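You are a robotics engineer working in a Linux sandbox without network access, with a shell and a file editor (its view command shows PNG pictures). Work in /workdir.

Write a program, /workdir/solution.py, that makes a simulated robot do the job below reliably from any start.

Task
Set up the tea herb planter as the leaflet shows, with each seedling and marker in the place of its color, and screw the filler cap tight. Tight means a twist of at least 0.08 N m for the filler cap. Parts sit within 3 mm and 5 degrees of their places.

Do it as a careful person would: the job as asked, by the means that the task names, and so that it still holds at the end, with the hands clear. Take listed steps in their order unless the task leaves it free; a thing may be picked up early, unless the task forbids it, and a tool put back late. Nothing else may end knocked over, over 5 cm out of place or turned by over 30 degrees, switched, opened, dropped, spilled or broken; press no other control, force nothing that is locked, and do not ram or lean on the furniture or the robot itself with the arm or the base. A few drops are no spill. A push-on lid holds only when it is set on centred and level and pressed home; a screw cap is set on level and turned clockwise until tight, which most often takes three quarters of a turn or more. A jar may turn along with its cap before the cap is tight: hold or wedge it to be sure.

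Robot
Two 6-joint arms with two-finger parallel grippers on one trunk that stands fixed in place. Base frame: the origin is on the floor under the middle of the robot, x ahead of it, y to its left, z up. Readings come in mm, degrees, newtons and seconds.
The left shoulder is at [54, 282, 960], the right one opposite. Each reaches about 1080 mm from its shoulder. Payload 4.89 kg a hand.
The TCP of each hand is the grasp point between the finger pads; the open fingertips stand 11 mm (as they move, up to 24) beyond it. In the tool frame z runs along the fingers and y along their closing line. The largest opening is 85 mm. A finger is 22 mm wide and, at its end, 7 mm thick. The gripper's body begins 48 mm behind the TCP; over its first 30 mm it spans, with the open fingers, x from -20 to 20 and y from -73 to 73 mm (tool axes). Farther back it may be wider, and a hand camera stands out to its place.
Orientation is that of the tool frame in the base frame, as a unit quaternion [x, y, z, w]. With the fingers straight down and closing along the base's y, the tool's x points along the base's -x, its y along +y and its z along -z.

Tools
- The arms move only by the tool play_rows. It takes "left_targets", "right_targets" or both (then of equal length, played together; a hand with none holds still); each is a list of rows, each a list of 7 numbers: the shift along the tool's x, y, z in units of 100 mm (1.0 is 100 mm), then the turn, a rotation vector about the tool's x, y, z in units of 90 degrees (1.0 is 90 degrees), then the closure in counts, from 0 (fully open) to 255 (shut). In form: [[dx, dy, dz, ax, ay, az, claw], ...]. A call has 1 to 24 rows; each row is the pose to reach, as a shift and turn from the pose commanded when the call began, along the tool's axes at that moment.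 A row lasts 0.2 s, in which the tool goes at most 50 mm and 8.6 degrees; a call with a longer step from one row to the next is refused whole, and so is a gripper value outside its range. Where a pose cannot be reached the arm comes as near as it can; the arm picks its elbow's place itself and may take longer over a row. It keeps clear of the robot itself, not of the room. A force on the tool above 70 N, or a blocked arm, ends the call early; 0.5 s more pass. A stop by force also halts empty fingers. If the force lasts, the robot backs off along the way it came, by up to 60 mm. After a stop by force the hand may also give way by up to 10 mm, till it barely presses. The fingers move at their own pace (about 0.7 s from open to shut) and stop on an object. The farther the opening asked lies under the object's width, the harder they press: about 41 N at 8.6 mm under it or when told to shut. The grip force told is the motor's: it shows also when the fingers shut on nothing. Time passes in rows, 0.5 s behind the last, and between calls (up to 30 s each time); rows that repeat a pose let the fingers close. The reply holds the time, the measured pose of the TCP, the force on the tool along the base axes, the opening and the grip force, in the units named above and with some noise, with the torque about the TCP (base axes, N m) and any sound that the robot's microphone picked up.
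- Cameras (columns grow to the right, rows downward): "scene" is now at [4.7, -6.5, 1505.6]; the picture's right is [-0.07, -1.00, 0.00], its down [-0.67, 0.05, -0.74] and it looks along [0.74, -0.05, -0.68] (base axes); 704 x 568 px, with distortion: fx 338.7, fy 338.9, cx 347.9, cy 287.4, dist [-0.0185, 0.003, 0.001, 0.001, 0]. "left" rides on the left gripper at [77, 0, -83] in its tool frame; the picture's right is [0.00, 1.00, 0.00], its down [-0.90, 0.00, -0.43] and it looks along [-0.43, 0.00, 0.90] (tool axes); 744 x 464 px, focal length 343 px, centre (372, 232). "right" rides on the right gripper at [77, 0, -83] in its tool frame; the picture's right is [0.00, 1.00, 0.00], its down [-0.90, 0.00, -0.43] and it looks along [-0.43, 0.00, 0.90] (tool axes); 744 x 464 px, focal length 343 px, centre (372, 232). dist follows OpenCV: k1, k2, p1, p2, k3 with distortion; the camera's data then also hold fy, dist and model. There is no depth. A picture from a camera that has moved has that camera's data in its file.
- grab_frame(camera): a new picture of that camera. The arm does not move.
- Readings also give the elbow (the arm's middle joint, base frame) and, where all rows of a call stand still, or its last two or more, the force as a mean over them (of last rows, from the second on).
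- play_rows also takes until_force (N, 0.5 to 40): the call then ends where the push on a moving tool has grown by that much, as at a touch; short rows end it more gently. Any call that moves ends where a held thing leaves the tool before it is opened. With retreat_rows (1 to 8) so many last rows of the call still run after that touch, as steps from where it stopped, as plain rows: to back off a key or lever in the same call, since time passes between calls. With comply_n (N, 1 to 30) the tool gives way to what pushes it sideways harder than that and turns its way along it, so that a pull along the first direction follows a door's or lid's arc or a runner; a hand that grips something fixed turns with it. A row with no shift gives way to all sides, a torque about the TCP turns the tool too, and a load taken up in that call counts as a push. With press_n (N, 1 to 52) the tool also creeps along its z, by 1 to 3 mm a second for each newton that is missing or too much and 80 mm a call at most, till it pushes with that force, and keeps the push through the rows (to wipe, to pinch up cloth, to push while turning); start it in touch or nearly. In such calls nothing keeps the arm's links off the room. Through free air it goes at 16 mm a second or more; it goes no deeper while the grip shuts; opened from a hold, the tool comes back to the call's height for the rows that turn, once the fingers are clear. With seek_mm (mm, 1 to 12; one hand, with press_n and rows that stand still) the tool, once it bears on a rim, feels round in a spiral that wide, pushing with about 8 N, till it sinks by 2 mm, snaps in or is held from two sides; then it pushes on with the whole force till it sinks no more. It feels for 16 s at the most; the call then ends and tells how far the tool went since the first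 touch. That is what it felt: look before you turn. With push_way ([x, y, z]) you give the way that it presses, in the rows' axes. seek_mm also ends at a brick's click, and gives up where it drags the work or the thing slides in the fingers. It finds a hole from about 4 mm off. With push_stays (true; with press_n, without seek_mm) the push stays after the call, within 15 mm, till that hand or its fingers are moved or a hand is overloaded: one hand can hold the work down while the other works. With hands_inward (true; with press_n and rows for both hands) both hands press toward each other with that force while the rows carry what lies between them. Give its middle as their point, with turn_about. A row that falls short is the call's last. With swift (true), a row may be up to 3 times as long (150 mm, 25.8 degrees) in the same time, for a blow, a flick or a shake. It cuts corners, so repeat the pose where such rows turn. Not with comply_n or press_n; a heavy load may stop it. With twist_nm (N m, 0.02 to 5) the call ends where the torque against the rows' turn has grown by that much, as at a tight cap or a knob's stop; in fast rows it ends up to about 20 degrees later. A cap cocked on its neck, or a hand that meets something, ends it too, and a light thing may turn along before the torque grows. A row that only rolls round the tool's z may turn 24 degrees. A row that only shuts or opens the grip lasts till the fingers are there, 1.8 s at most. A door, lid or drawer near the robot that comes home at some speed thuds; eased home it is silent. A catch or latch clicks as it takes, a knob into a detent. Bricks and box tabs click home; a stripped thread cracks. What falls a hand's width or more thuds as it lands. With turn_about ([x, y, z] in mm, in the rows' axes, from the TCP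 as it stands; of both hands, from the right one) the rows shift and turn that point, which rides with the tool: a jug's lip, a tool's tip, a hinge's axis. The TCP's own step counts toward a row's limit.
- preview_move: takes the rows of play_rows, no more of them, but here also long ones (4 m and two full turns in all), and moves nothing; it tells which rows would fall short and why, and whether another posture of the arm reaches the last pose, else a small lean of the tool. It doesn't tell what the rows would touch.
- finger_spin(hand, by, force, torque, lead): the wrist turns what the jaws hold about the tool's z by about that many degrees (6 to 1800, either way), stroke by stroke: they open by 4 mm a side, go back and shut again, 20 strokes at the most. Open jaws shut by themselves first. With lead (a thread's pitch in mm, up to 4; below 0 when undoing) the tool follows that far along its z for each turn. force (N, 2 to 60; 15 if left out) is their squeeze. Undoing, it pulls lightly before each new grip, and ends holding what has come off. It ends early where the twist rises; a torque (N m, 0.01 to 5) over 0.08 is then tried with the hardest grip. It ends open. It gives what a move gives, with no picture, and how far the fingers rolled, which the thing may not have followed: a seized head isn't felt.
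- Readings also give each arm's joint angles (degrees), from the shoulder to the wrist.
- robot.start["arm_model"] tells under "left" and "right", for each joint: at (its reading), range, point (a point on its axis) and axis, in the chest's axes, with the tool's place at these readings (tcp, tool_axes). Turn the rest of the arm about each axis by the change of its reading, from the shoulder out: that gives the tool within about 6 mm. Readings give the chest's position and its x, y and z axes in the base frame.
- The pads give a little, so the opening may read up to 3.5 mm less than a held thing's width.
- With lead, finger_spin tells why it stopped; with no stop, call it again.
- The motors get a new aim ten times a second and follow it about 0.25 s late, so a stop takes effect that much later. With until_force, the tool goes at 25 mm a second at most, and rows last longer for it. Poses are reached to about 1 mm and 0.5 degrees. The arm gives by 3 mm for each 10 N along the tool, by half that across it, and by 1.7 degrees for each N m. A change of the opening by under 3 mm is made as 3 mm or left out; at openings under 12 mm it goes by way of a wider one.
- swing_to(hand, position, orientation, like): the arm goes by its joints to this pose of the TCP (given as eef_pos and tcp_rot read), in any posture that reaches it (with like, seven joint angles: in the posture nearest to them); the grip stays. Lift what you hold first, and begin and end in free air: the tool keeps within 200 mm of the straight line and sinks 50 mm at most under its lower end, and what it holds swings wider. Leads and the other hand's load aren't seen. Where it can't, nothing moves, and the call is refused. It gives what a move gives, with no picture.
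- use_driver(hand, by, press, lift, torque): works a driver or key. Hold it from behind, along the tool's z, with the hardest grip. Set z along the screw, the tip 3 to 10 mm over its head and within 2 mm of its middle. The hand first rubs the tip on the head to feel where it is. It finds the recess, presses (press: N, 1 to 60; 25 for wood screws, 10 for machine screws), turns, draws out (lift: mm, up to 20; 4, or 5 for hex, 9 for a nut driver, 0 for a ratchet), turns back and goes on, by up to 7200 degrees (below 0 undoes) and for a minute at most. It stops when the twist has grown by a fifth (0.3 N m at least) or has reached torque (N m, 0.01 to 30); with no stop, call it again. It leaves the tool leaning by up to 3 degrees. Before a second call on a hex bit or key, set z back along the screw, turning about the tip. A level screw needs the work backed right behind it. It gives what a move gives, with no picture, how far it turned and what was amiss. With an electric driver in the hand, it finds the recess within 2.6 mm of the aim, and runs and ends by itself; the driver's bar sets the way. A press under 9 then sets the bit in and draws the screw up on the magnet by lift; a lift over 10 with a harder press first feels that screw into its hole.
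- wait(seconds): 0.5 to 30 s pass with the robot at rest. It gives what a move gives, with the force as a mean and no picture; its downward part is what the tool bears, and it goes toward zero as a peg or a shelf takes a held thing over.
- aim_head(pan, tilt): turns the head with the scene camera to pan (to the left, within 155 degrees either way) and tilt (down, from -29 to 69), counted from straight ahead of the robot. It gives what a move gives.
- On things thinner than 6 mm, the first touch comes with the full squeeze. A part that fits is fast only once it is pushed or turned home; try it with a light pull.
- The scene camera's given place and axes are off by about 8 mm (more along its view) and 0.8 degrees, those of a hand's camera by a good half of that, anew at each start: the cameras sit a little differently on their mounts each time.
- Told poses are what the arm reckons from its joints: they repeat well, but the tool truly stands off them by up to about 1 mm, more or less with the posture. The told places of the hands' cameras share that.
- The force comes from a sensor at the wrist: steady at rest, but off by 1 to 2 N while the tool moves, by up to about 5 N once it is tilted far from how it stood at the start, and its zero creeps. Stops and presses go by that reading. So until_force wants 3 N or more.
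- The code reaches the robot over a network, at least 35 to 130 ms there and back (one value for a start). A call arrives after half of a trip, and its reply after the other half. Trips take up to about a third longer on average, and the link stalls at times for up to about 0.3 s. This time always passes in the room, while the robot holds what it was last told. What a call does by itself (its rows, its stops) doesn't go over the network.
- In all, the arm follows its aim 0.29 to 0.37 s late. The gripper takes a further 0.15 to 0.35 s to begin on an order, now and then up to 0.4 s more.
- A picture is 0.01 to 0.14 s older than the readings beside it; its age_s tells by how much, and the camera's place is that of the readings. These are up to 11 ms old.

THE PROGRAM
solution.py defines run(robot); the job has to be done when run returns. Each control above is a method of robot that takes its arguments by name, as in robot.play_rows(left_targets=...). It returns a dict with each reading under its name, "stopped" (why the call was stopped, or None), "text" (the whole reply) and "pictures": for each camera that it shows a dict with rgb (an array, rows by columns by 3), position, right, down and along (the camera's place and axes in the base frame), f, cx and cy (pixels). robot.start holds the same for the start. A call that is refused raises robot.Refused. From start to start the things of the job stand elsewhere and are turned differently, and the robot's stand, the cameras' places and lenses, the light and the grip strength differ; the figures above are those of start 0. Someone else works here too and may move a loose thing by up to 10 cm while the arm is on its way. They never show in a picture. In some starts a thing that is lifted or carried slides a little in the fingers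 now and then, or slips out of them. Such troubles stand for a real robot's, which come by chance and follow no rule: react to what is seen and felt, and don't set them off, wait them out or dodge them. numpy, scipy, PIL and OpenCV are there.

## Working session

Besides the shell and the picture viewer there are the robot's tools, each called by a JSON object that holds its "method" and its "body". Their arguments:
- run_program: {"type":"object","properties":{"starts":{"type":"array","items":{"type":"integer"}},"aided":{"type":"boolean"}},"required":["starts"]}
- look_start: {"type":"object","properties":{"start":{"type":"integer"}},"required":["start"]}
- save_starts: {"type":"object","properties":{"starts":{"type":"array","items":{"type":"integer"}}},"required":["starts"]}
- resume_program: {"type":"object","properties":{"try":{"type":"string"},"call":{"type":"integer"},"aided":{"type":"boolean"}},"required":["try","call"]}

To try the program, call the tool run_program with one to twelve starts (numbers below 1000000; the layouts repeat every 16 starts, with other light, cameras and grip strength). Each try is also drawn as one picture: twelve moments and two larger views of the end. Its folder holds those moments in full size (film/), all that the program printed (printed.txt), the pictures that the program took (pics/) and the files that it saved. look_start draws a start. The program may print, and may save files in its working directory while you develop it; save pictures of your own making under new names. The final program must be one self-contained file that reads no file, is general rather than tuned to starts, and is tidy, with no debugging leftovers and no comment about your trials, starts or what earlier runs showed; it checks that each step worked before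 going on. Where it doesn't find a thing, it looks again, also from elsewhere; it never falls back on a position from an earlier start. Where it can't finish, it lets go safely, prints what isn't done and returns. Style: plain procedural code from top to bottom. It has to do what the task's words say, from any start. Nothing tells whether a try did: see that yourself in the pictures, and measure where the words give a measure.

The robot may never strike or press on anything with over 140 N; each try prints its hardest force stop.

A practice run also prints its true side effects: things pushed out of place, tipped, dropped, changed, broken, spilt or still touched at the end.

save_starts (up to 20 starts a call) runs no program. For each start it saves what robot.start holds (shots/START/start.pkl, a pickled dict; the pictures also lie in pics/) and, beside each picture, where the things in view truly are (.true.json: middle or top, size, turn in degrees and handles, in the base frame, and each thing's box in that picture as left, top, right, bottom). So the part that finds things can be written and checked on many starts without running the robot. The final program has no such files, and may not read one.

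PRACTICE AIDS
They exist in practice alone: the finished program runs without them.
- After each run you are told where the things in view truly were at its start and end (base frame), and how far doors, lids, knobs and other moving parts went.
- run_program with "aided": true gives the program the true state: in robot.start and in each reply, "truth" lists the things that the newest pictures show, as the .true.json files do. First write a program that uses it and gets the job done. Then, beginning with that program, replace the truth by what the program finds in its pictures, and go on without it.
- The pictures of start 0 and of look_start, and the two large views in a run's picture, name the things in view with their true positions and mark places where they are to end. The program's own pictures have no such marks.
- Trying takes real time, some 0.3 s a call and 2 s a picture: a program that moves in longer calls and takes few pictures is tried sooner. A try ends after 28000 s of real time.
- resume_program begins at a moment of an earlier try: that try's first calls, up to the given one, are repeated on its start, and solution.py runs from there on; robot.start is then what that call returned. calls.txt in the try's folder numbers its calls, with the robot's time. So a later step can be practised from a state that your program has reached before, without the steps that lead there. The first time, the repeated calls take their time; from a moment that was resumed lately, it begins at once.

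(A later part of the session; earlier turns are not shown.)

```bash
cd /workdir; ls; wc -l src/*; cat dev/build.sh
```

```text
dev
pics
runs
shots
solution.py
src
src_v1
start0
v
   85 src/a_geo.py
  102 src/b_kinds.py
  214 src/c_see.py
  208 src/d_move.py
  241 src/e_find.py
  348 src/f_job.py
   80 src/z_dev.py
 1278 total
#!/bin/bash
cd /workdir; cat src/a_geo.py src/b_kinds.py src/c_see.py src/d_move.py src/e_find.py src/f_job.py > solution.py
[ "$1" = final ] || cat src/z_dev.py >> solution.py
python3 -c "import ast;ast.parse(open('solution.py').read())" && wc -l solution.py; python3 -m pyflakes solution.py 2>/dev/null
```

```bash
cd /workdir; cat src/a_geo.py src/b_kinds.py src/c_see.py
```

```text
from functools import lru_cache

import cv2
import numpy as np
from numpy.linalg import inv, norm
from scipy.ndimage import gaussian_filter
from scipy.optimize import least_squares
from scipy.spatial import ConvexHull
from scipy.spatial.transform import Rotation


# ---------------------------------------------------------------- poses and shapes

def pose(x=0.0, y=0.0, z=0.0, roll=0.0, pitch=0.0, yaw=0.0):
    """A 4 x 4 pose from a shift and a rotation vector in degrees."""
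    T = np.eye(4)
    T[:3, :3] = Rotation.from_rotvec([roll, pitch, yaw], degrees=True).as_matrix()
    T[:3, 3] = x, y, z
    return T


def put(T, points):
    return np.asarray(points, float) @ T[:3, :3].T + T[:3, 3]


def turn_of(T):
    return Rotation.from_matrix(T[:3, :3]).as_rotvec(degrees=True)


def yaw_of(T):
    return np.degrees(np.arctan2(T[1, 0], T[0, 0]))


def tilt_of(T):
    return np.degrees(np.arccos(np.clip(T[2, 2], -1, 1)))


def at_height(T, z):
    return pose(z=z - T[2, 3]) @ T


def wrap(angle):
    return (angle + 180) % 360 - 180


def fingers_down(yaw, lean=0.0):
    """The tool pointing down; with a positive lean the fingers point toward the yaw."""
    return pose(yaw=yaw) @ pose(pitch=180 - lean)


def lathe(*profile, at=(0, 0)):
    """Points on a round body, from its (radius, height) corners."""
    rings = [profile[0]]
    for a, b in zip(profile, profile[1:]):
        rings += list(np.linspace(a, b, int(abs(b[1] - a[1]) // 5) + 2)[1:])
    a = np.linspace(0, 2 * np.pi, 40, endpoint=False)
    return np.vstack([np.c_[at[0] + r * np.cos(a), at[1] + r * np.sin(a), 0 * a + z] for r, z in rings])


def block(xs, ys, zs, step=4.0, faces=False):
    """Points along the edges of a box, or all over its faces, from its ranges."""
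    axes = [np.linspace(a, b, int(np.ceil((b - a) / step)) + 1) for a, b in (xs, ys, zs)]
    grid = np.stack(np.meshgrid(*axes), -1).reshape(-1, 3)
    return grid[((grid == grid.min(0)) | (grid == grid.max(0))).sum(1) >= (1 if faces else 2)]


def solid(bottom, top, radius=0.0, half=(0, 0), at=(0, 0)):
    """A box that is widened all round by a radius; with a radius alone it is a cylinder."""
    return np.array(at, float), np.array(half, float), radius, bottom, top


def skin(shape):
    """Points round a solid."""
    at, half, radius, bottom, top = shape
    points = lathe((1, bottom), (1, top))[::2]
    points[:, :2] = at + np.clip(3 * half.max() * points[:, :2], -half, half) + radius * points[:, :2]
    return points


def away_from(shape, points):
    """The shortest steps from a solid to points in its frame; zero for those inside of it."""
    at, half, radius, bottom, top = shape
    flat = points[..., :2] - np.clip(points[..., :2], at - half, at + half)
    flat *= np.maximum(1 - radius / (norm(flat, axis=-1, keepdims=True) + 1e-9), 0)
    return np.concatenate([flat, points[..., 2:] - np.clip(points[..., 2:], bottom, top)], -1)


# ---------------------------------------------------------------- the kit, in mm

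TABLE = 740.0
HERBS = ['green', 'yellow', 'purple', 'red']     # the leaflet's order, from the left
ROWS = [136.7, 67.8, -1.0, -69.9]                # their places along the deck
NECK = (24.0, -138.0)
GAUGE_HOLE = (-37.0, -138.0)

# Ranges of brightness, red over green and blue over green, as logarithms, once the table's colour is evened out.
TABLE_RGB = np.array([105.0, 124.0, 143.0])
COLOURS = {
    'white': [(0.35, 2), (-0.04, 0.08), (-0.12, 0.02)],
    'orange': [(-1.3, 0.3), (0.32, 0.75), (-0.45, -0.1)],
    'wood': [(-0.6, 0.4), (0.12, 0.26), (-0.42, -0.22)],
    'black': [(-3, -0.55), (-0.07, 0.03), (-0.02, 0.08)],
    'slate': [(-1.6, -0.35), (-0.07, 0.13), (-0.12, 0.08)],
    'grey': [(-0.3, 0.2), (-0.06, -0.02), (0.03, 0.07)],
    'clear': [(0.08, 0.5), (-0.12, -0.05), (0.01, 0.07)],
    'blue': [(-1.2, 0.3), (-0.7, -0.03), (0.25, 0.65)],
    'green': [(-1.0, 0.3), (-0.85, -0.38), (-0.5, -0.25)],
    'yellow': [(-0.9, 0.5), (0.0, 0.26), (-1.3, -0.56)],
    'purple': [(-0.9, 0.4), (0.12, 0.32), (0.3, 0.68)],
    'red': [(-0.9, 0.2), (0.6, 1.15), (-0.15, 0.18)],
    'soil': [(-1.8, -0.75), (0.08, 0.24), (-0.18, -0.05)],
}
LOOKS_LIKE = {'black': 'slate', 'slate': 'black', 'grey': 'clear', 'clear': 'grey'}

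DECK_RIM = np.array([p for p in block((-65, 65), (-180, 180), (0, 0))
                     if (abs(p[0]) < 58 or abs(p[1]) < 173) and (p[0] < 60 or abs(p[1]) > 45)])

# A shape is a list of convex pieces: (points, colour or None for glass, whether it is a hole).
SHAPES = {
    'deck': [(DECK_RIM, 'white', False), (lathe((7.6, 0), at=GAUGE_HOLE)[::2], 'white', True)]
            + [(lathe((20.8, 0), at=(8, y)), 'white', True) for y in ROWS]
            + [(block((-47, -41), (y - 6.6, y + 6.6), (0, 0), 1.5), 'white', True) for y in ROWS],
    'trough': [(np.array([p for p in block((-65, 65), (-180, 180), (2, 71)) if abs(p[0]) < 58 or abs(p[1]) < 173]),
                'orange', False)],
    'rack': [(block((-115, 115), (-85, 85), (0, 23)), 'wood', False)],
    'pot': [(lathe((27, 40), (27, 42.5)), 'black', False),
            (lathe((15.5, 0), (19.7, 40), (20.5, 53)), 'black', False)],
    'dome': [(lathe((24.5, 0), (24.5, 38), (17.8, 47)), 'clear', False)],
    'cap': [(lathe((22.6, 0), (22.6, 27)), 'blue', False)],
    'strainer': [(lathe((16.5, 28), (16.5, 30)), 'grey', False),
                 (lathe((11.7, 0), (13, 28)), 'slate', False)],
    'gauge': [(lathe((11, 61.5), (11, 65)), 'slate', False),
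              (lathe((7, 0), (7, 61.5)), 'slate', False), (lathe((7, 65), (7, 105)), None, False)],
}
for herb in HERBS:
    SHAPES[herb + ' seedling'] = [(lathe((15.5, 50.5), (15.5, 62.5)), herb, False),
                                  (lathe((12.5, 0), (13.7, 50)), 'soil', False)]
    SHAPES[herb + ' marker'] = [(block((-2.5, 2.5), (-21, 21), (22, 44), 2.0), herb, False),
                                (block((-2.5, 2.5), (-6, 6), (4, 22), 2.0), herb, False)]

# The room that each thing takes up.
SOLIDS = {
    'table': [solid(-100, 0, half=(2000, 2000))],
    'deck': [solid(-16, 0, 8, (57, 172)), solid(0, 20, half=(6, 35), at=(53.5, 0)), solid(0, 12, 18.7, at=NECK)],
    'trough': [solid(0, 72, 8, (57, 172))],
    'rack': [solid(0, 23, half=(115, 85))],
    'pot': [solid(0, 53, 20.5), solid(40, 42.5, 27)],
    'dome': [solid(0, 47, 25)],
    'cap': [solid(0, 27, 23)],
    'strainer': [solid(0, 40, 13), solid(28, 30, 16.5)],
    'gauge': [solid(0, 105, 7), solid(61.5, 65, 11)],
}
for herb in HERBS:
    SOLIDS[herb + ' seedling'] = [solid(0, 50, 13), solid(50, 78, 15.5)]
    SOLIDS[herb + ' marker'] = [solid(0, 22, half=(2.5, 6)), solid(22, 44, half=(2.5, 21))]

# The tilts at which a part lies still on a level top.
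RESTS = {'pot': (0, 74, 180), 'dome': (0, 90, 180), 'cap': (0, 90, 180), 'strainer': (0, 80), 'seedling': (0, 86),
         'marker': (90,), 'gauge': (86,)}


def make_grip(at, width, wide, hold, loose, leans=(0, 10, 20, 30, -20, -30, 45, -45, 55, -55), beyond=20, short=0, cost=0):
    """A way to take a thing. The fingertips come down to the pose at, in the thing's frame, and reach at most so far
    beyond it when they lean. The thing has that width there; wide, hold and loose are the openings asked on the way
    to it, for holding it and for letting go, which is done so much short of its place."""
    return {'at': at, 'width': width, 'wide': wide, 'hold': hold, 'loose': loose, 'leans': leans, 'beyond': beyond,
            'short': short, 'cost': cost}


GRIPS = {
    'deck': [make_grip(pose(53.5, 0, 5, yaw=90), 12, 26, 0, 26, leans=(0,))],
    'trough': [make_grip(pose(-63, 150, 56, yaw=-90), 4, 30, 0, 24, leans=(0, 10, 20, 30, 40)),
               make_grip(pose(-35, 178, 58), 4, 26, 0, 20, leans=(10, 20, 30, 40), cost=60)],
    'strainer': [make_grip(pose(z=22), 33, 50, 30, 43, short=7)],
    'cap': [make_grip(pose(z=11), 45, 62, 42, 56, short=-1),
            make_grip(pose(z=19, pitch=180), 45, 62, 42, 56, cost=60)],
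    'pot': [make_grip(pose(z=44), 39, 58, 36, 50),
            make_grip(pose(z=30, pitch=180), 35, 62, 31, 58, cost=60)],
    'seedling': [make_grip(pose(z=51), 30, 48, 29.7, 40, short=0.5)],
    'dome': [make_grip(pose(z=20), 48.5, 66, 44.5, 57),
             make_grip(pose(z=30, pitch=180), 48.5, 66, 44.5, 57, cost=60)],
    'marker': [make_grip(pose(z=33, yaw=yaw), 5, 24, 0, 14) for yaw in (90, -90)]
              + [make_grip(pose(z=28, yaw=yaw), 42, 54, 39, 49, cost=60) for yaw in (0, 180)]
              + [make_grip(pose(z=24, yaw=yaw), 42, 54, 39, 49, (90, 75, -90, -75), 1.2, cost=90) for yaw in (0, 180)],
    'gauge': [make_grip(pose(z=70), 14, 32, 10, 24),
              make_grip(pose(z=68), 14, 32, 10, 24, (45, 60, 75, 90, -45, -60, -75, -90), 7, cost=60)],
}


# ---------------------------------------------------------------- seeing

CAMERA = pose(77, 0, -83, pitch=-25.54) @ pose(yaw=90)      # a hand's camera in its tool frame
MOUNT = {'left': np.eye(4), 'right': np.eye(4)}             # how each camera really sits on its mount
GAIN = {'left': np.ones(3), 'right': np.ones(3)}


def tip_depth(width):
    """How far the fingertips stand beyond the TCP."""
    return np.interp(width, [25, 38.5, 52.4, 65, 85], [24.2, 23, 21, 18, 11])


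def finger_boxes(width):
    """The fingers and their linkages as ranges in the tool frame."""
    tip, w = tip_depth(width), width / 2
    left = [((-11, 11), (w, w + 7), (tip - 6, tip)),
            ((-11, 11), (w, w + 14), (tip - 40, tip - 6)),
            ((-14, 14), (w - 4, w + 25), (tip - 56, tip - 40)),
            ((-16, 16), (w - 4, min(w + 45, 75)), (-62, tip - 56))]
    return left + [(xs, (-ys[1], -ys[0]), zs) for xs, ys, zs in left]


def project(view, points, eye=None):
    p = put(inv(view['eye'] if eye is None else eye), points)
    return view['f'] * p[..., :2] / np.maximum(p[..., 2:], 5) + view['centre']


def sample(image, uv):
    """Values of an image between its pixels; zero outside of it."""
    uv = np.clip(uv, -9, 2000).astype(np.float32)
    return cv2.remap(image, uv[..., 0], uv[..., 1], cv2.INTER_LINEAR)


def behind(view, bodies, margin=4):
    """The view without the parts of the picture that these convex bodies cover."""
    free = view['free'].copy()
    for points in bodies:
        hull = cv2.convexHull(np.clip(project(view, points), -3000, 3000).astype(np.int32))
        cv2.fillConvexPoly(free, hull, 0)
        cv2.polylines(free, [hull], True, 0, 2 * margin)
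    return dict(view, free=free)


def make_view(picture, hand, tcp, width):
    """A hand camera's picture with its pose, its evened colours and the part that the fingers leave free."""
    rgb = picture['rgb'].astype(np.float32)
    r, g, b = cv2.split(rgb)
    table = (b > 1.15 * r) & (b < 2 * r) & (g > r) & (b > g) & (b > 50)
    if table.sum() > 8000:
        GAIN[hand] = TABLE_RGB / np.median(rgb[table], axis=0)
    burnt = cv2.GaussianBlur(rgb, (0, 0), 0.8).min(2) > 228
    rgb = (rgb * GAIN[hand]).astype(np.float32)
    r, g, b = cv2.split(np.log(cv2.GaussianBlur(rgb, (0, 0), 0.8) + 8))
    tool = pose(*tcp)
    axes = np.array([picture['right'], picture['down'], picture['along']]).T
    tool[:3, :3] = Rotation.from_matrix(axes @ CAMERA[:3, :3].T).as_matrix()
    view = {'tool': tool, 'eye': tool @ CAMERA @ MOUNT[hand], 'f': picture['f'], 'rgb': rgb, 'burnt': burnt, 'likes': {},
            'centre': np.array([picture['cx'], picture['cy']]) - 0.5, 'free': np.ones(r.shape, np.float32),
            'tones': [(r + g + b) / 3 - np.log(TABLE_RGB + 8).mean(), r - g, b - g]}
    return behind(view, [put(tool, block(*box, step=99)) for box in finger_boxes(width)])


def likeness(view, colour):
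    """How much each pixel looks like a colour, from 0 to 1."""
    if colour not in view['likes']:
        off = sum((np.maximum(np.maximum(low - tone, tone - high), 0) / soft) ** 2
                  for tone, (low, high), soft in zip(view['tones'], COLOURS[colour], (0.12, 0.03, 0.03)))
        view['likes'][colour] = np.where(view['burnt'], colour == 'white', np.exp(-off)).astype(np.float32)
    return view['likes'][colour]


def outline(view, kind, T, floor=-np.inf):
    """The edges that a thing at pose T shows: per piece its points, their pixels, outward normals and colour."""
    pieces = []
    for points, colour, hole in SHAPES[kind]:
        points = points[put(T, points)[:, 2] > floor]
        if len(points) > 8:
            uv = project(view, put(T, points))
            distance = norm(put(T, points.mean(0)) - view['eye'][:3, 3])
            pieces.append((points, uv, ConvexHull(uv, qhull_options='QJ').equations, colour, hole, distance))
    edges = []
    for points, uv, sides, colour, hole, distance in pieces:
        gap = uv @ sides[:, :2].T + sides[:, 2]
        shown = gap.max(1) > -0.2
        normal = np.exp(4 * (gap - gap.max(1, keepdims=True))) @ sides[:, :2]
        normal *= (-1 if hole else 1) / (norm(normal, axis=1, keepdims=True) + 1e-9)
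        if np.ptp(points[:, 2]) == 0:       # of a flat face, only the edges that hide their own side wall
            shown &= ((project(view, put(T, points - [0, 0, 10])) - uv) * normal).sum(1) < 0
        for _, other_uv, other, other_colour, other_hole, other_distance in pieces:
            if other_uv is not uv and not hole and not other_hole and (other_colour == colour or other_distance < distance):
                shown &= (uv @ other[:, :2].T + other[:, 2]).max(1) > 0.5
        if colour and shown.any():
            edges.append((points[shown], uv[shown], normal[shown], colour))
    return edges


def match(view, kind, T, reach, floor=-np.inf):
    """Seeks each edge point within reach pixels: points, found pixels, normals, and how many were sought."""
    steps = np.arange(-reach - 3, reach + 3.1, 0.5)
    found, sought = [(np.zeros((0, 3)), np.zeros((0, 2)), np.zeros((0, 2)))], 0
    for points, uv, normal, colour in outline(view, kind, T, floor):
        line = uv[:, None] + steps[:, None] * normal[:, None]
        rgb, like, free = (sample(image, line) for image in (view['rgb'], likeness(view, colour), view['free']))
        slope = norm(rgb[:, 8:-4] - rgb[:, 4:-8], axis=2)
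        drop = np.maximum(like[:, :-12], like[:, 2:-10]) - np.minimum(like[:, 12:], like[:, 10:-2])
        score = slope * np.clip(drop, 0, 0.6) * (free[:, :-12] > 0.99) * (free[:, 12:] > 0.99)
        best = (score * np.exp(-(steps[6:-6] / (reach + 2)) ** 2)).argmax(1)[:, None]
        near = abs(np.arange(slope.shape[1]) - best) <= 4
        weight = np.maximum(slope - 0.6 * (slope * near).max(1, keepdims=True), 0) * near + 1e-9
        shift = weight @ steps[6:-6] / weight.sum(1)
        seen = free[:, len(steps) // 2 - 6:len(steps) // 2 + 7].min(1) > 0.99
        good = seen & (score.max(1) > 3)
        found.append((points[good], (uv + shift[:, None] * normal)[good], normal[good]))
        sought += seen.sum()
    return [np.vstack(column) for column in zip(*found)] + [sought]


def misses(view, matched, T, eye=None):
    points, uv, normal, _ = matched
    return ((project(view, put(T, points), eye) - uv) * normal).sum(1)


def fit(views, kind, T, slack, frame=None, reach=10, floor=-np.inf):
    """Lays a thing's outline on the pictures. Its pose may change along and about the axes of frame (its own if
    none is given) by about slack. Returns the pose and the share of the outline that lies on edges."""
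    frame = T if frame is None else frame
    rest = inv(frame) @ T
    slack = np.array(slack, float)
    free = slack > 0

    def moved(q):
        change = np.zeros(6)
        change[free] = q[:-1] * slack[free]
        return frame @ pose(*change) @ rest

    def errors(q):
        return np.concatenate([misses(v, m, moved(q)) + 0.2 * q[-1] for v, m in zip(views, matched)] + [q])

    q = np.zeros(free.sum() + 1)        # the last one lets blur swell the outline
    for span in (reach, reach, reach // 2 + 1, 4, 3):
        matched = [match(view, kind, moved(q), span, floor) for view in views]
        q = least_squares(errors, q, loss='soft_l1', f_scale=0.15 * span, max_nfev=12).x
    on_edge = (abs(errors(q)[:-len(q)]) < 1.5).sum()
    return moved(q), on_edge / max(sum(m[3] for m in matched), 16)


def search(views, kind, rest, xs, ys, yaws=(0,), step=2.5, floor=-np.inf):
    """Likely poses of a thing within the ranges xs and ys, best first. It stands or lies as in the pose rest. Level by
    level, the pictures are laid on a plan of the table and compared with the thing's cross-section."""
    pad = int(max(norm(put(rest, points)[:, :2], axis=1).max() for points, _, _ in SHAPES[kind]) / step) + 8
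    x, y = np.meshgrid(*(np.arange(a - pad * step, b + pad * step, step) for a, b in (xs, ys)))
    colour = SHAPES[kind][0][1]
    pieces = [(put(rest, points), hole) for points, c, hole in SHAPES[kind] if c == colour]
    heights = np.vstack([points for points, _ in pieces])[:, 2]
    top, bottom = heights.max(), max(floor, heights.min())
    total, count = np.zeros((len(yaws),) + x.shape, np.float32), 0
    for z in np.linspace(top - 1, bottom + 1, 4) if top > bottom + 2 else [top]:
        slices = [(points[abs(points[:, 2] - z) < 4], hole) for points, hole in pieces if min(abs(points[:, 2] - z)) < 4]
        if not slices:
            continue
        like, seen = 0, 0
        for view in views:
            uv = project(view, np.dstack([x, y, 0 * x + z]))
            like = like + sample(likeness(view, colour) * view['free'], uv)
            seen = seen + sample(view['free'], uv)
        plan = ((like + 0.03) / (seen + 0.1)).astype(np.float32)
        for k, yaw in enumerate(yaws):
            mask = np.zeros((2 * pad + 1,) * 2, np.float32)
            for points, hole in slices:
                corners = np.round(put(pose(yaw=yaw), points)[:, :2] / step + pad).astype(np.int32)
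                cv2.fillConvexPoly(mask, cv2.convexHull(corners), 0 if hole else 1)
            rim = cv2.dilate(mask, np.ones((9, 9))) - mask
            total[k] += cv2.filter2D(plan, -1, mask / mask.sum() - 0.6 * rim / rim.sum())
        count += 1
    score = (total.max(0) / count)[pad:-pad, pad:-pad]
    peaks = np.argwhere((score > 0.2) & (score == cv2.dilate(score, np.ones((9, 9)))))
    peaks = sorted(peaks, key=lambda ij: -score[tuple(ij)])
    return [pose(x[i, j], y[i, j], yaw=yaws[total[:, i, j].argmax()]) @ rest for i, j in np.reshape(peaks, (-1, 2))[:12] + pad]


def calibrate(hand, views, deck):
    """Finds how the camera sits on its mount from pictures of the deck; returns the deck's pose and the mean miss."""
    matched = []
    for view in views:
        T = deck
        for reach in (20, 8):
            T, _ = fit([view], 'deck', T, [8, 8, 8, 1, 1, 1], view['eye'], reach)
        matched.append(match(view, 'deck', T, 3))

    def errors(q):
        rows = [misses(v, m, deck @ pose(*q[6:12]), v['eye'] @ pose(*q[:6])) + q[12] for v, m in zip(views, matched)]
        return np.concatenate(rows + [q / [8, 8, 8, 1, 1, 1, 50, 50, 0.1, 0.1, 0.1, 20, 1]])

    result = least_squares(errors, np.zeros(13), loss='soft_l1', f_scale=0.4)
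    MOUNT[hand] = MOUNT[hand] @ pose(*result.x[:6])
    return deck @ pose(*result.x[6:12]), np.median(abs(result.fun))


def cover(views, kind, T, shifts, floor=-np.inf):
    """How much of a thing at pose T, moved by each of the shifts, shows its colours in the pictures."""
    total, seen = np.zeros(len(shifts)), 8.0
    pieces = [(points, colour) for points, colour, _ in SHAPES[kind] if colour]
    for points, colour in pieces:
        inner = put(T, 0.85 * points[::len(points) // 40] + 0.15 * points.mean(0))
        inner = inner[inner[:, 2] > floor]
        for view in views if len(inner) else []:
            uv = project(view, inner + shifts[:, None])
            likes = {c: sample(likeness(view, c), uv) for _, c in pieces}
            free = sample(view['free'], uv)
            total += (free * (likes[colour] + np.max(list(likes.values()), 0)) / 2).sum(1)
            seen += free.sum(1)
    return total / seen
```

```bash
cd /workdir; cat src/d_move.py src/e_find.py
```

```text
# ---------------------------------------------------------------- moving

READINGS = {}
OPENING = {'left': 85.0, 'right': 85.0}
CLEAR = TABLE + 148          # above everything on the table
SIDE = {'left': 1, 'right': -1}
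SHOULDER = {'left': np.array([60, 420, 960]), 'right': np.array([60, -420, 960])}
HAND_BOXES = [((-20, 20), (-40, 40), (-62, -48)), ((-23, 23), (-78, 78), (-95, -62)), ((-43, 43), (-43, 43), (-200, -95)),
              ((60, 104), (-18, 18), (-121, -77)), ((-60, -28), (-19, 19), (-126, -77))]
WRIST_JOINT = lathe((1, -56), (30, -48), (48, -30), (56, 0))[::3]
LOST = 'left the tool'       # in the reply to a move in which the load fell
BLOCKED = 2000               # the cost of a pose in which the hand would touch something


class Trouble(Exception):
    """A step that did not work."""


def tool_pose(hand):
    T = pose(*READINGS[hand + '_eef_pos'])
    T[:3, :3] = Rotation.from_quat(READINGS[hand + '_tcp_rot']).as_matrix()
    return T


def wrist_joints(hand, tool):
    """Where the wrist's joints are at a pose of the tool, from the tool to the forearm."""
    wrist = put(tool, [0, 0, -242])
    x, y, _ = wrist - SHOULDER[hand]
    heading = np.arctan2(y, x) + SIDE[hand] * np.arcsin(134 / np.hypot(x, y))
    across = np.array([-np.sin(heading), np.cos(heading), 0])
    link = np.cross(tool[:3, 2], across)
    middle = wrist - 100 * link / norm(link)
    return wrist, middle, middle + 134 * SIDE[hand] * across


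def arm_state(hand, tool):
    """The arm's heading, its stretch from shoulder to wrist and its wrist's roll at a pose of the tool."""
    wrist, middle, forearm = wrist_joints(hand, tool)
    across, link = SIDE[hand] * (forearm - middle), wrist - middle
    heading, roll = np.degrees([np.arctan2(-across[0], across[1]), np.arctan2(link @ tool[:3, 1], -link @ tool[:3, 0])])
    return heading, norm(forearm - SHOULDER[hand]), roll


def reachable(hand, tool):
    heading, stretch, roll = arm_state(hand, tool)
    sideways = put(pose(yaw=-heading), tool[:3, 2])[1]
    return 350 < stretch < 803 and abs(roll) < 166 and abs(sideways) < 0.85


def drawn_in(hand, tool):
    """The pose, brought toward the shoulder as far as needed to be in easy reach."""
    while arm_state(hand, tool)[1] > 790:
        tool = pose(*0.01 * (SHOULDER[hand][:2] - tool[:2, 3])) @ tool
    return tool


def yaw_and_lean(hand, tool):
    """As for fingers_down, with the yaw counted the way that the wrist can turn."""
    heading = arm_state(hand, tool)[0]
    yaw = heading + wrap(np.degrees(np.arctan2(-tool[0, 1], tool[1, 1])) - heading)
    ahead, _, up = put(pose(yaw=-yaw), tool[:3, 2])
    return np.array([yaw, np.degrees(np.arctan2(ahead, -up))])


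def play(robot, hand, path, **options):
    start = inv(tool_pose(hand))
    claw = int(round(255 * (1 - OPENING[hand] / 85)))
    rows = [[*((start @ T)[:3, 3] / 100).tolist(), *(turn_of(start @ T) / 90).tolist(), claw] for T in path]
    READINGS.update(robot.play_rows(**{hand + '_targets': rows}, **options))
    return READINGS['stopped']


def move(robot, hand, *stops, step=40.0, **options):
    """Goes straight from stop to stop. Returns why it ended early: at a touch, or as the hand lost its load."""
    path = [tool_pose(hand)]
    for stop in stops:
        start = path[-1]
        shift, turn = stop[:3, 3] - start[:3, 3], turn_of(inv(start) @ stop)
        count = int(max(norm(shift) / step, norm(turn) / 7.5)) + 1
        path += [pose(*shift * k / count) @ start @ pose(0, 0, 0, *turn * k / count) for k in range(1, count + 1)]
    path = path[1:] + path[-1:]
    for first in range(0, len(path), 22):
        rows = path[first:first + 22]
        stopped = play(robot, hand, rows, **options)
        if stopped and (options or LOST in stopped):
            return stopped
        error = inv(rows[-1]) @ tool_pose(hand)
        miss = norm(error[:3, 3])
        if miss > 9 or norm(turn_of(error)) > 4:
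            raise Trouble(f'the {hand} hand did not get where it was sent: {stopped or "out of reach"}')
    if miss > 2.5 and not options:
        play(robot, hand, path[-2:])
    return ''


def settle(robot, hand, tool):
    """Goes to a pose and takes out what error is left."""
    for _ in range(3):
        move(robot, hand, tool, step=20)
        error = inv(tool) @ tool_pose(hand)
        if norm(error[:3, 3]) < 0.35 and norm(turn_of(error)) < 0.25:
            return


def way(hand, start, end, shift, turn):
    """Poses in reach between two poses of the tool, at most that shift and turn apart."""
    start, end = (np.r_[T[:3, 3], yaw_and_lean(hand, T)] for T in (start, end))
    count = int(max(norm((end - start)[:3]) / shift, norm((end - start)[3:]) / turn)) + 2
    return [drawn_in(hand, pose(x, y, z) @ fingers_down(yaw, lean)) for x, y, z, yaw, lean in np.linspace(start, end, count)[1:-1]]


def travel(robot, hand, tool):
    """Takes the empty hand to a pose by way of the free air."""
    start, end = (at_height(T, max(T[2, 3], CLEAR + 30)) for T in (tool_pose(hand), tool))
    if tool_pose(hand)[2, 3] < start[2, 3] - 3:
        move(robot, hand, start, step=25)
    move(robot, hand, *way(hand, start, end, 110, 30), end)
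    if tool[2, 3] < end[2, 3]:
        move(robot, hand, tool, step=25)


def set_fingers(robot, hand, width):
    """Opens or shuts the fingers; returns the opening that they came to."""
    if width != OPENING[hand]:
        OPENING[hand] = width
        for _ in range(3):
            if not play(robot, hand, [tool_pose(hand)] * 2):
                break
    return READINGS[hand + '_grip_width']


def look(robot, hand):
    picture = robot.grab_frame(camera=hand)['pictures'][hand]
    return make_view(picture, hand, READINGS[hand + '_eef_pos'], READINGS[hand + '_grip_width'])


def park(robot, hand):
    rest = pose(640, 420 * SIDE[hand], 1000) @ fingers_down(0)
    if norm(tool_pose(hand)[:3, 3] - rest[:3, 3]) > 10:
        travel(robot, hand, rest)


@lru_cache
def hand_skin(width):
    return np.vstack([block(*box, step=5, faces=True) for box in finger_boxes(width)]
                     + [block(*box, step=10, faces=True) for box in HAND_BOXES])


def hand_points(hand, tool, width):
    """Points all over the hand and the wrist's joints."""
    return np.vstack([put(tool, hand_skin(width))] + [joint + WRIST_JOINT for joint in wrist_joints(hand, tool)])


def bodies_of(things):
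    return [put(T, skin(shape)) for kind, T in things for shape in SOLIDS[kind]]


def obstacles(things):
    """The solids of these things, each with its pose and the corners of a roomy box round it."""
    shapes = [(shape, T) for kind, T in things for shape in SOLIDS[kind]]
    return [(shape, T, body.min(0) - 16, body.max(0) + 16) for (shape, T), body in zip(shapes, bodies_of(things))]


def gaps(points, solids):
    """How near the points come to each of those solids that they come near at all."""
    points, found = points[points[:, 2] < CLEAR], [99.0]
    if len(points):
        lowest, highest = points.min(0), points.max(0)
        for shape, T, low, high in solids:
            if (low < highest).all() and (high > lowest).all():
                near = points[((points > low) & (points < high)).all(1)]
                found.append(norm(away_from(shape, (near - T[:3, 3]) @ T[:3, :3]), axis=1).min(initial=99))
    return np.array(found)


def best_pose(hand, frames, grasp, width, solids, limit):
    """Of these frames, the one in which the tool's pose grasp is in reach, most upright and has the most room.
    Returns its cost and the frame, or None in its stead if all cost more than the limit."""
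    choices = []
    for frame in frames:
        tool = frame @ grasp
        if abs(tool[2, 1]) < 0.4 and tool[2, 2] < 0.1 and reachable(hand, tool):
            yaw, lean = yaw_and_lean(hand, tool)
            choices.append((abs(yaw) / 30 + abs(lean) / 4 + max(0, lean - 20) / 2 + 60 * abs(tool[2, 1]), frame))
    best = (limit, None)
    for cost, frame in sorted(choices, key=lambda choice: choice[0]):
        tool = frame @ grasp
        if cost < best[0] and reachable(hand, at_height(tool, max(CLEAR + 30, tool[2, 3] + 60))):
            room = gaps(hand_points(hand, tool, width), solids)
            cost += (np.maximum(12 - room, 0) ** 2).sum() + BLOCKED * (room.min() < 0.5)
            best = min(best, (cost, frame), key=lambda choice: choice[0])
    return best


def carry(robot, hand, tool, load, solids):
    """Brings the tool over a pose, rising only as far as the hand and its load, points in the tool's frame, need to
    clear the solids. Returns why the move was stopped, if it was."""
    stops = [tool_pose(hand)]
    for T in stops + way(hand, stops[0], tool, 20, 6) + [tool]:
        T = at_height(T, max(stops[-1][2, 3], tool[2, 3] + 8 if T is tool else 0))
        while gaps(np.vstack([hand_points(hand, T, round(OPENING[hand])), put(T, load)]), solids).min() < 14:
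            T = pose(z=3) @ T
        if T[2, 3] > stops[-1][2, 3] + 1:
            stops.append(at_height(stops[-1], T[2, 3]))
        stops.append(T)
    return move(robot, hand, *stops[1:], step=24)


# ---------------------------------------------------------------- finding things

FIXED = {}          # the poses of the deck, the trough and the rack, as last seen
PLACED = []         # (kind, pose on the deck) of the parts that are in their places
LOOSE = []          # (kind, pose) of the parts that wait for their turn, as last seen
BIG = ['deck', 'trough', 'rack']
KIT = {'left': ['strainer', 'cap'] + ['pot', 'dome'] * 4,        # the parts on the table, and those in the rack
       'right': [herb + part for part in (' seedling', ' marker') for herb in HERBS] + ['gauge']}
OTHER = {'left': 'right', 'right': 'left'}
LOOKOUTS = {        # x, y, z, yaw and lean of the tool
    'left': [(740, 220, 1040, 0, 0), (860, 280, 1000, 0, 14), (800, 420, 1030, 0, 5), (900, 160, 1000, 0, 25)],
    'right': [(790, -350, 1030, 0, 0), (860, -410, 1000, 0, 5), (740, -220, 1040, 0, 0), (900, -280, 1000, 0, 25)],
}


def look_from(robot, hand, x, y, z, yaw, lean):
    if tool_pose(hand)[2, 3] < CLEAR:
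        move(robot, hand, at_height(tool_pose(hand), CLEAR + 30), step=25)
    OPENING[hand] = 85
    travel(robot, hand, drawn_in(hand, pose(x, y, z) @ fingers_down(yaw, lean)))
    return look(robot, hand)


def on_planter():
    return [(kind, FIXED['deck'] @ seat) for kind, seat in PLACED]


def set_up():
    return [('table', pose(z=TABLE))] + list(FIXED.items()) + on_planter()


def home_of(kind):
    return 'left' if kind in KIT['left'] else 'right'


def still_wanted(kind):
    return (KIT['left'] + KIT['right']).count(kind) - sum(k == kind for k, _ in PLACED)


def middle_of(kind, T):
    return put(T, SHAPES[kind][0][0].mean(0))


def ground(point):
    """The height of the table, the rack or the planter under a point."""
    column = np.linspace([*point[:2], TABLE], [*point[:2], CLEAR], 297)
    inside = [~away_from(shape, put(inv(T), column)).any(1) for kind, T in set_up() for shape in SOLIDS[kind]]
    return column[np.any(inside, 0), 2].max()


def floor_of(kind, T):
    """The height under which a part is hidden in whatever holds it."""
    return -np.inf if kind in BIG + ['dome', 'cap'] else ground(middle_of(kind, T)) - 1


def refit(views, kind, T, reach=12):
    """Lays a thing's outline on the pictures once more, letting it shift along the table."""
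    slack = [20, 20, 0, 0, 0, 5] if kind in BIG else [5, 5, 0, 0, 0, 0]
    return fit(views, kind, T, slack, pose(*T[:3, 3]), reach, floor_of(kind, T))


def find_parts(views, hand, near=None):
    """The parts in view that stand as they came, on the table for the left hand or in the rack for the right one."""
    xs, ys = ((640, 1140), (-640, 560)) if near is None else near[:2, 3:] + [-130, 130]
    rest, floor, found = pose(z=TABLE), -np.inf, []
    if hand == 'right':
        xs, ys = FIXED['rack'][:2, 3:] + [-130, 130]
        rest, floor = pose(z=TABLE + 5, yaw=yaw_of(FIXED['rack'])), TABLE + 23
    views = [behind(view, bodies_of(on_planter())) for view in views]
    for kind in filter(still_wanted, dict.fromkeys(KIT[hand])):
        fits = [refit(views, kind, guess, 8) for guess in search(views, kind, rest, xs, ys, floor=floor)]
        best = []
        for T, share in sorted(fits, key=lambda f: -f[1]):
            if share > 0.55 and all(norm(T[:3, 3] - other[:3, 3]) > 15 for other in best):
                best.append(T)
        found += [(kind, T) for T in best[:still_wanted(kind)]]
    return found


def find_big(views, kind, z):
    """The pose of the deck, the trough or the rack at that height, or None."""
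    guesses = search(views, kind, pose(z=z), (640, 1140), (-640, 560), range(-60, 61, 4), 4)
    fits = [refit(views, kind, guess) for guess in guesses[:3]]
    if kind in FIXED:
        T, share = refit(views, kind, pose(*FIXED[kind][:2, 3], z, yaw=yaw_of(FIXED[kind])), 6)
        fits.append((T, share + 0.1 * (share > 0.5)))
    T, share = max(fits + [(None, 0.55)], key=lambda f: f[1])
    return T


def locate_big(robot, hand, kind, z):
    """Looks for the deck, the trough or the rack from one place after another."""
    for spot in ([] if kind == 'rack' else [(830, 150 * SIDE[hand], 1000, 0, 14)]) + LOOKOUTS[hand]:
        T = find_big([behind(look_from(robot, hand, *spot), bodies_of(on_planter()) if kind == 'rack' else [])], kind, z)
        if T is not None:
            FIXED[kind] = T
            return
    raise Trouble(f'the {kind} is nowhere to be seen')


def survey(robot, hand, wanted):
    """Looks over the hand's side of the table, from more places as long as the wanted kind isn't seen."""
    park(robot, OTHER[hand])
    views = [look_from(robot, hand, *LOOKOUTS[hand][0])]
    for spot in LOOKOUTS[hand][1:]:
        views = [views[-1], look_from(robot, hand, *spot)]
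        rack = find_big(views, 'rack', TABLE) if hand == 'right' else None
        if rack is not None:
            FIXED['rack'] = rack
        LOOSE[:] = [(kind, T) for kind, T in LOOSE if kind not in KIT[hand]] + find_parts(views, hand)
        if any(kind == wanted for kind, _ in LOOSE):
            return


def study_deck(robot, hand):
    """Looks at the lying deck from several sides, which tells how the hand's camera sits."""
    park(robot, OTHER[hand])
    side = SIDE[hand]
    for y, z in ((180, 1040), (60, 1060), (260, 1060)):
        views = [look_from(robot, hand, 740, side * y - 60, z, 0, 0)]
        guesses = search(views, 'deck', pose(z=TABLE + 16), (640, 1000), (-300, 200), range(-60, 61, 4), 4)
        if guesses:
            deck = refit(views, 'deck', guesses[0])[0]
            for x, y, z, yaw, lean in ((0, 190, 140, 0, 0), (30, 90, 140, 80, 0), (10, 10, 140, 20, -15),
                                       (0, -70, 150, 0, 20), (30, 50, 145, -110, 0)):
                views.append(look_from(robot, hand, *put(deck, [x, side * y, z + 25]), side * yaw, lean))
            FIXED['deck'], miss = calibrate(hand, views, deck)
            if miss < 0.5:
                return
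    raise Trouble(f'the {hand} hand does not see the deck well')


def locate_deck(view, hidden=()):
    """Measures the seated deck anew, as the planter slides easily. Returns whether it was seen well."""
    view = behind(view, bodies_of(on_planter() + list(hidden)), 6)
    T, share = fit([view], 'deck', pose(*FIXED['deck'][:2, 3], TABLE + 80, yaw=yaw_of(FIXED['deck'])),
                   [8, 8, 0.5, 0.05, 0.05, 2], reach=12)
    if share > 0.6:
        FIXED['deck'], FIXED['trough'] = T, T @ pose(z=-80)
    return share > 0.6


# ---------------------------------------------------------------- finding a part that has gone astray

def look_round(robot, hand, point):
    """Three pictures of a place, from different sides."""
    park(robot, OTHER[hand])
    z = max(point[2] + 120, CLEAR + 30)
    back = 0.55 * (z + 83 - point[2]) - 77
    return [look_from(robot, hand, *put(pose(*point[:2], z, yaw=yaw), [-back, 0, 0]), yaw, 0) for yaw in (0, -110, 110)]


def colour_spots(views, kind, point):
    """The places round a point where the pictures agree on a part's colour, best first."""
    colour = SHAPES[kind][0][1]
    alike = [(k, T) for k, T in on_planter() + LOOSE if SHAPES[k][0][1] in {colour, LOOKS_LIKE.get(colour)}]
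    views = [behind(view, bodies_of(alike)) for view in views]
    grid = np.stack(np.meshgrid(np.arange(-240, 241, 6.0) + point[0], np.arange(-240, 241, 6.0) + point[1],
                                np.arange(TABLE + 3, CLEAR, 6), indexing='ij'), -1)
    like, seen = 0, 0.5
    for view in views:
        uv = project(view, grid.reshape(-1, *grid.shape[2:]))
        like = like + sample(likeness(view, colour) * view['free'], uv)
        seen = seen + sample(view['free'], uv)
    score = gaussian_filter((like / seen).reshape(grid.shape[:3]) ** 2, 1.3)
    points, score = grid[score > 0.02], score[score > 0.02]
    gap = np.min([norm(away_from(shape, put(inv(T), points)), axis=1) for shape, T, _, _ in obstacles(set_up())], 0)
    score *= (gap > 0) * (gap < 40) * (abs(points[:, 0] - 890) < 250) * (abs(points[:, 1] + 40) < 600)
    spots = []
    while len(spots) < 3 and score.any():
        distance = norm(points - points[score.argmax()], axis=1)
        spots.append(np.average(points, 0, score ** 2 * (distance < 30)))
        score[distance < 50] = 0
    return spots


def in_the_clear(view, point):
    """The view without the known things that stand between the camera and a point."""
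    front = []
    for shape, T, _, _ in obstacles(set_up()[1:] + LOOSE):
        here, eye = put(inv(T), [point, view['eye'][:3, 3]])
        step = away_from(shape, here)
        if (eye - here + step) @ step < 0:
            front.append(put(T, skin(shape)))
    return behind(view, front, 2)


def resting(kind, T, z):
    """The pose, raised or lowered till the part touches that height."""
    return pose(z=z - min(put(T, points)[:, 2].min() for points, _, _ in SHAPES[kind])) @ T


def any_pose(views, kind, point):
    """The pose, at any tilt, in which a part near a point fits the pictures best, and how well it does."""
    views = [in_the_clear(view, point) for view in views]
    name, middle = kind.split()[-1], SHAPES[kind][0][0].mean(0)
    shifts = np.stack(np.meshgrid(*[np.linspace(-12, 12, 5)] * 3), -1).reshape(-1, 3)
    guesses = []
    for tilt in range(0, 181, 30):
        for yaw in range(0, 360, 20 if tilt % 180 else 360):
            for roll in range(0, 180, 30 if name == 'marker' else 180):
                T = pose(*point, yaw=yaw) @ pose(pitch=tilt) @ pose(yaw=roll) @ pose(*-SHAPES[kind][name == 'pot'][0].mean(0))
                shares = cover(views, kind, T, shifts)
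                guesses.append((shares.max() + (tilt % 180 == 0), pose(*shifts[shares.argmax()]) @ T))
    fits = []
    for _, T in sorted(guesses, key=lambda guess: -guess[0])[:14]:
        for reach in (12, 6):
            T, share = fit(views, kind, T, [10, 10, 10, 20, 20, 20 * (name == 'marker')], T @ pose(*middle), reach,
                           floor_of(kind, T))
        fits.append((T, share * cover(views, kind, T, np.zeros((1, 3)), floor_of(kind, T))[0] ** 0.5))
    T, share = max(fits, key=lambda f: f[1])
    level = pose(*T[:3, 3], yaw=np.degrees(np.arctan2(T[1, 2], T[0, 2])))
    if name != 'marker':
        T = level @ pose(pitch=tilt_of(T))
    tilt = min(RESTS[name], key=lambda rest: abs(rest - tilt_of(T)))
    still = pose(*middle_of(kind, T) - middle_of(kind, level @ pose(pitch=tilt))) @ level @ pose(pitch=tilt)
    still = resting(kind, still, ground(middle_of(kind, T)))
    still, still_share = fit(views, kind, still, [5, 5, 0, 0, 0, 10], pose(*middle_of(kind, still)), 6)
    still_share *= cover(views, kind, still, np.zeros((1, 3)))[0] ** 0.5
    return (still, still_share) if still_share > share - 0.06 else (T, share)


def hunt(robot, hand, kind, points):
    """Finds a part that has fallen or been moved, however it lies: first round these points, then all over the table."""
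    elsewhere = [('left', (790, 250)), ('right', (790, -350)), ('right', (760, -60)), ('left', (960, 120)),
                 ('right', (960, -250)), ('left', (900, 430))]
    tried = []
    for hand, place in [(hand, point[:2]) for point in points] + sorted(elsewhere, key=lambda e: e[0] != hand):
        place = np.r_[place, ground(place) + 15]
        wide = look_round(robot, hand, place)
        for spot in colour_spots(wide, kind, place):
            if all(norm(spot - other) > 25 for other in tried):
                tried.append(spot)
                views = wide if norm(spot - place) < 45 else look_round(robot, hand, spot)
                spot = min(colour_spots(views, kind, spot) + [spot + 20], key=lambda near: norm(near - spot))
                T, share = any_pose(views, kind, spot)
                if share > 0.5:
                    return hand, T
    raise Trouble(f'the {kind} is nowhere to be seen')
```

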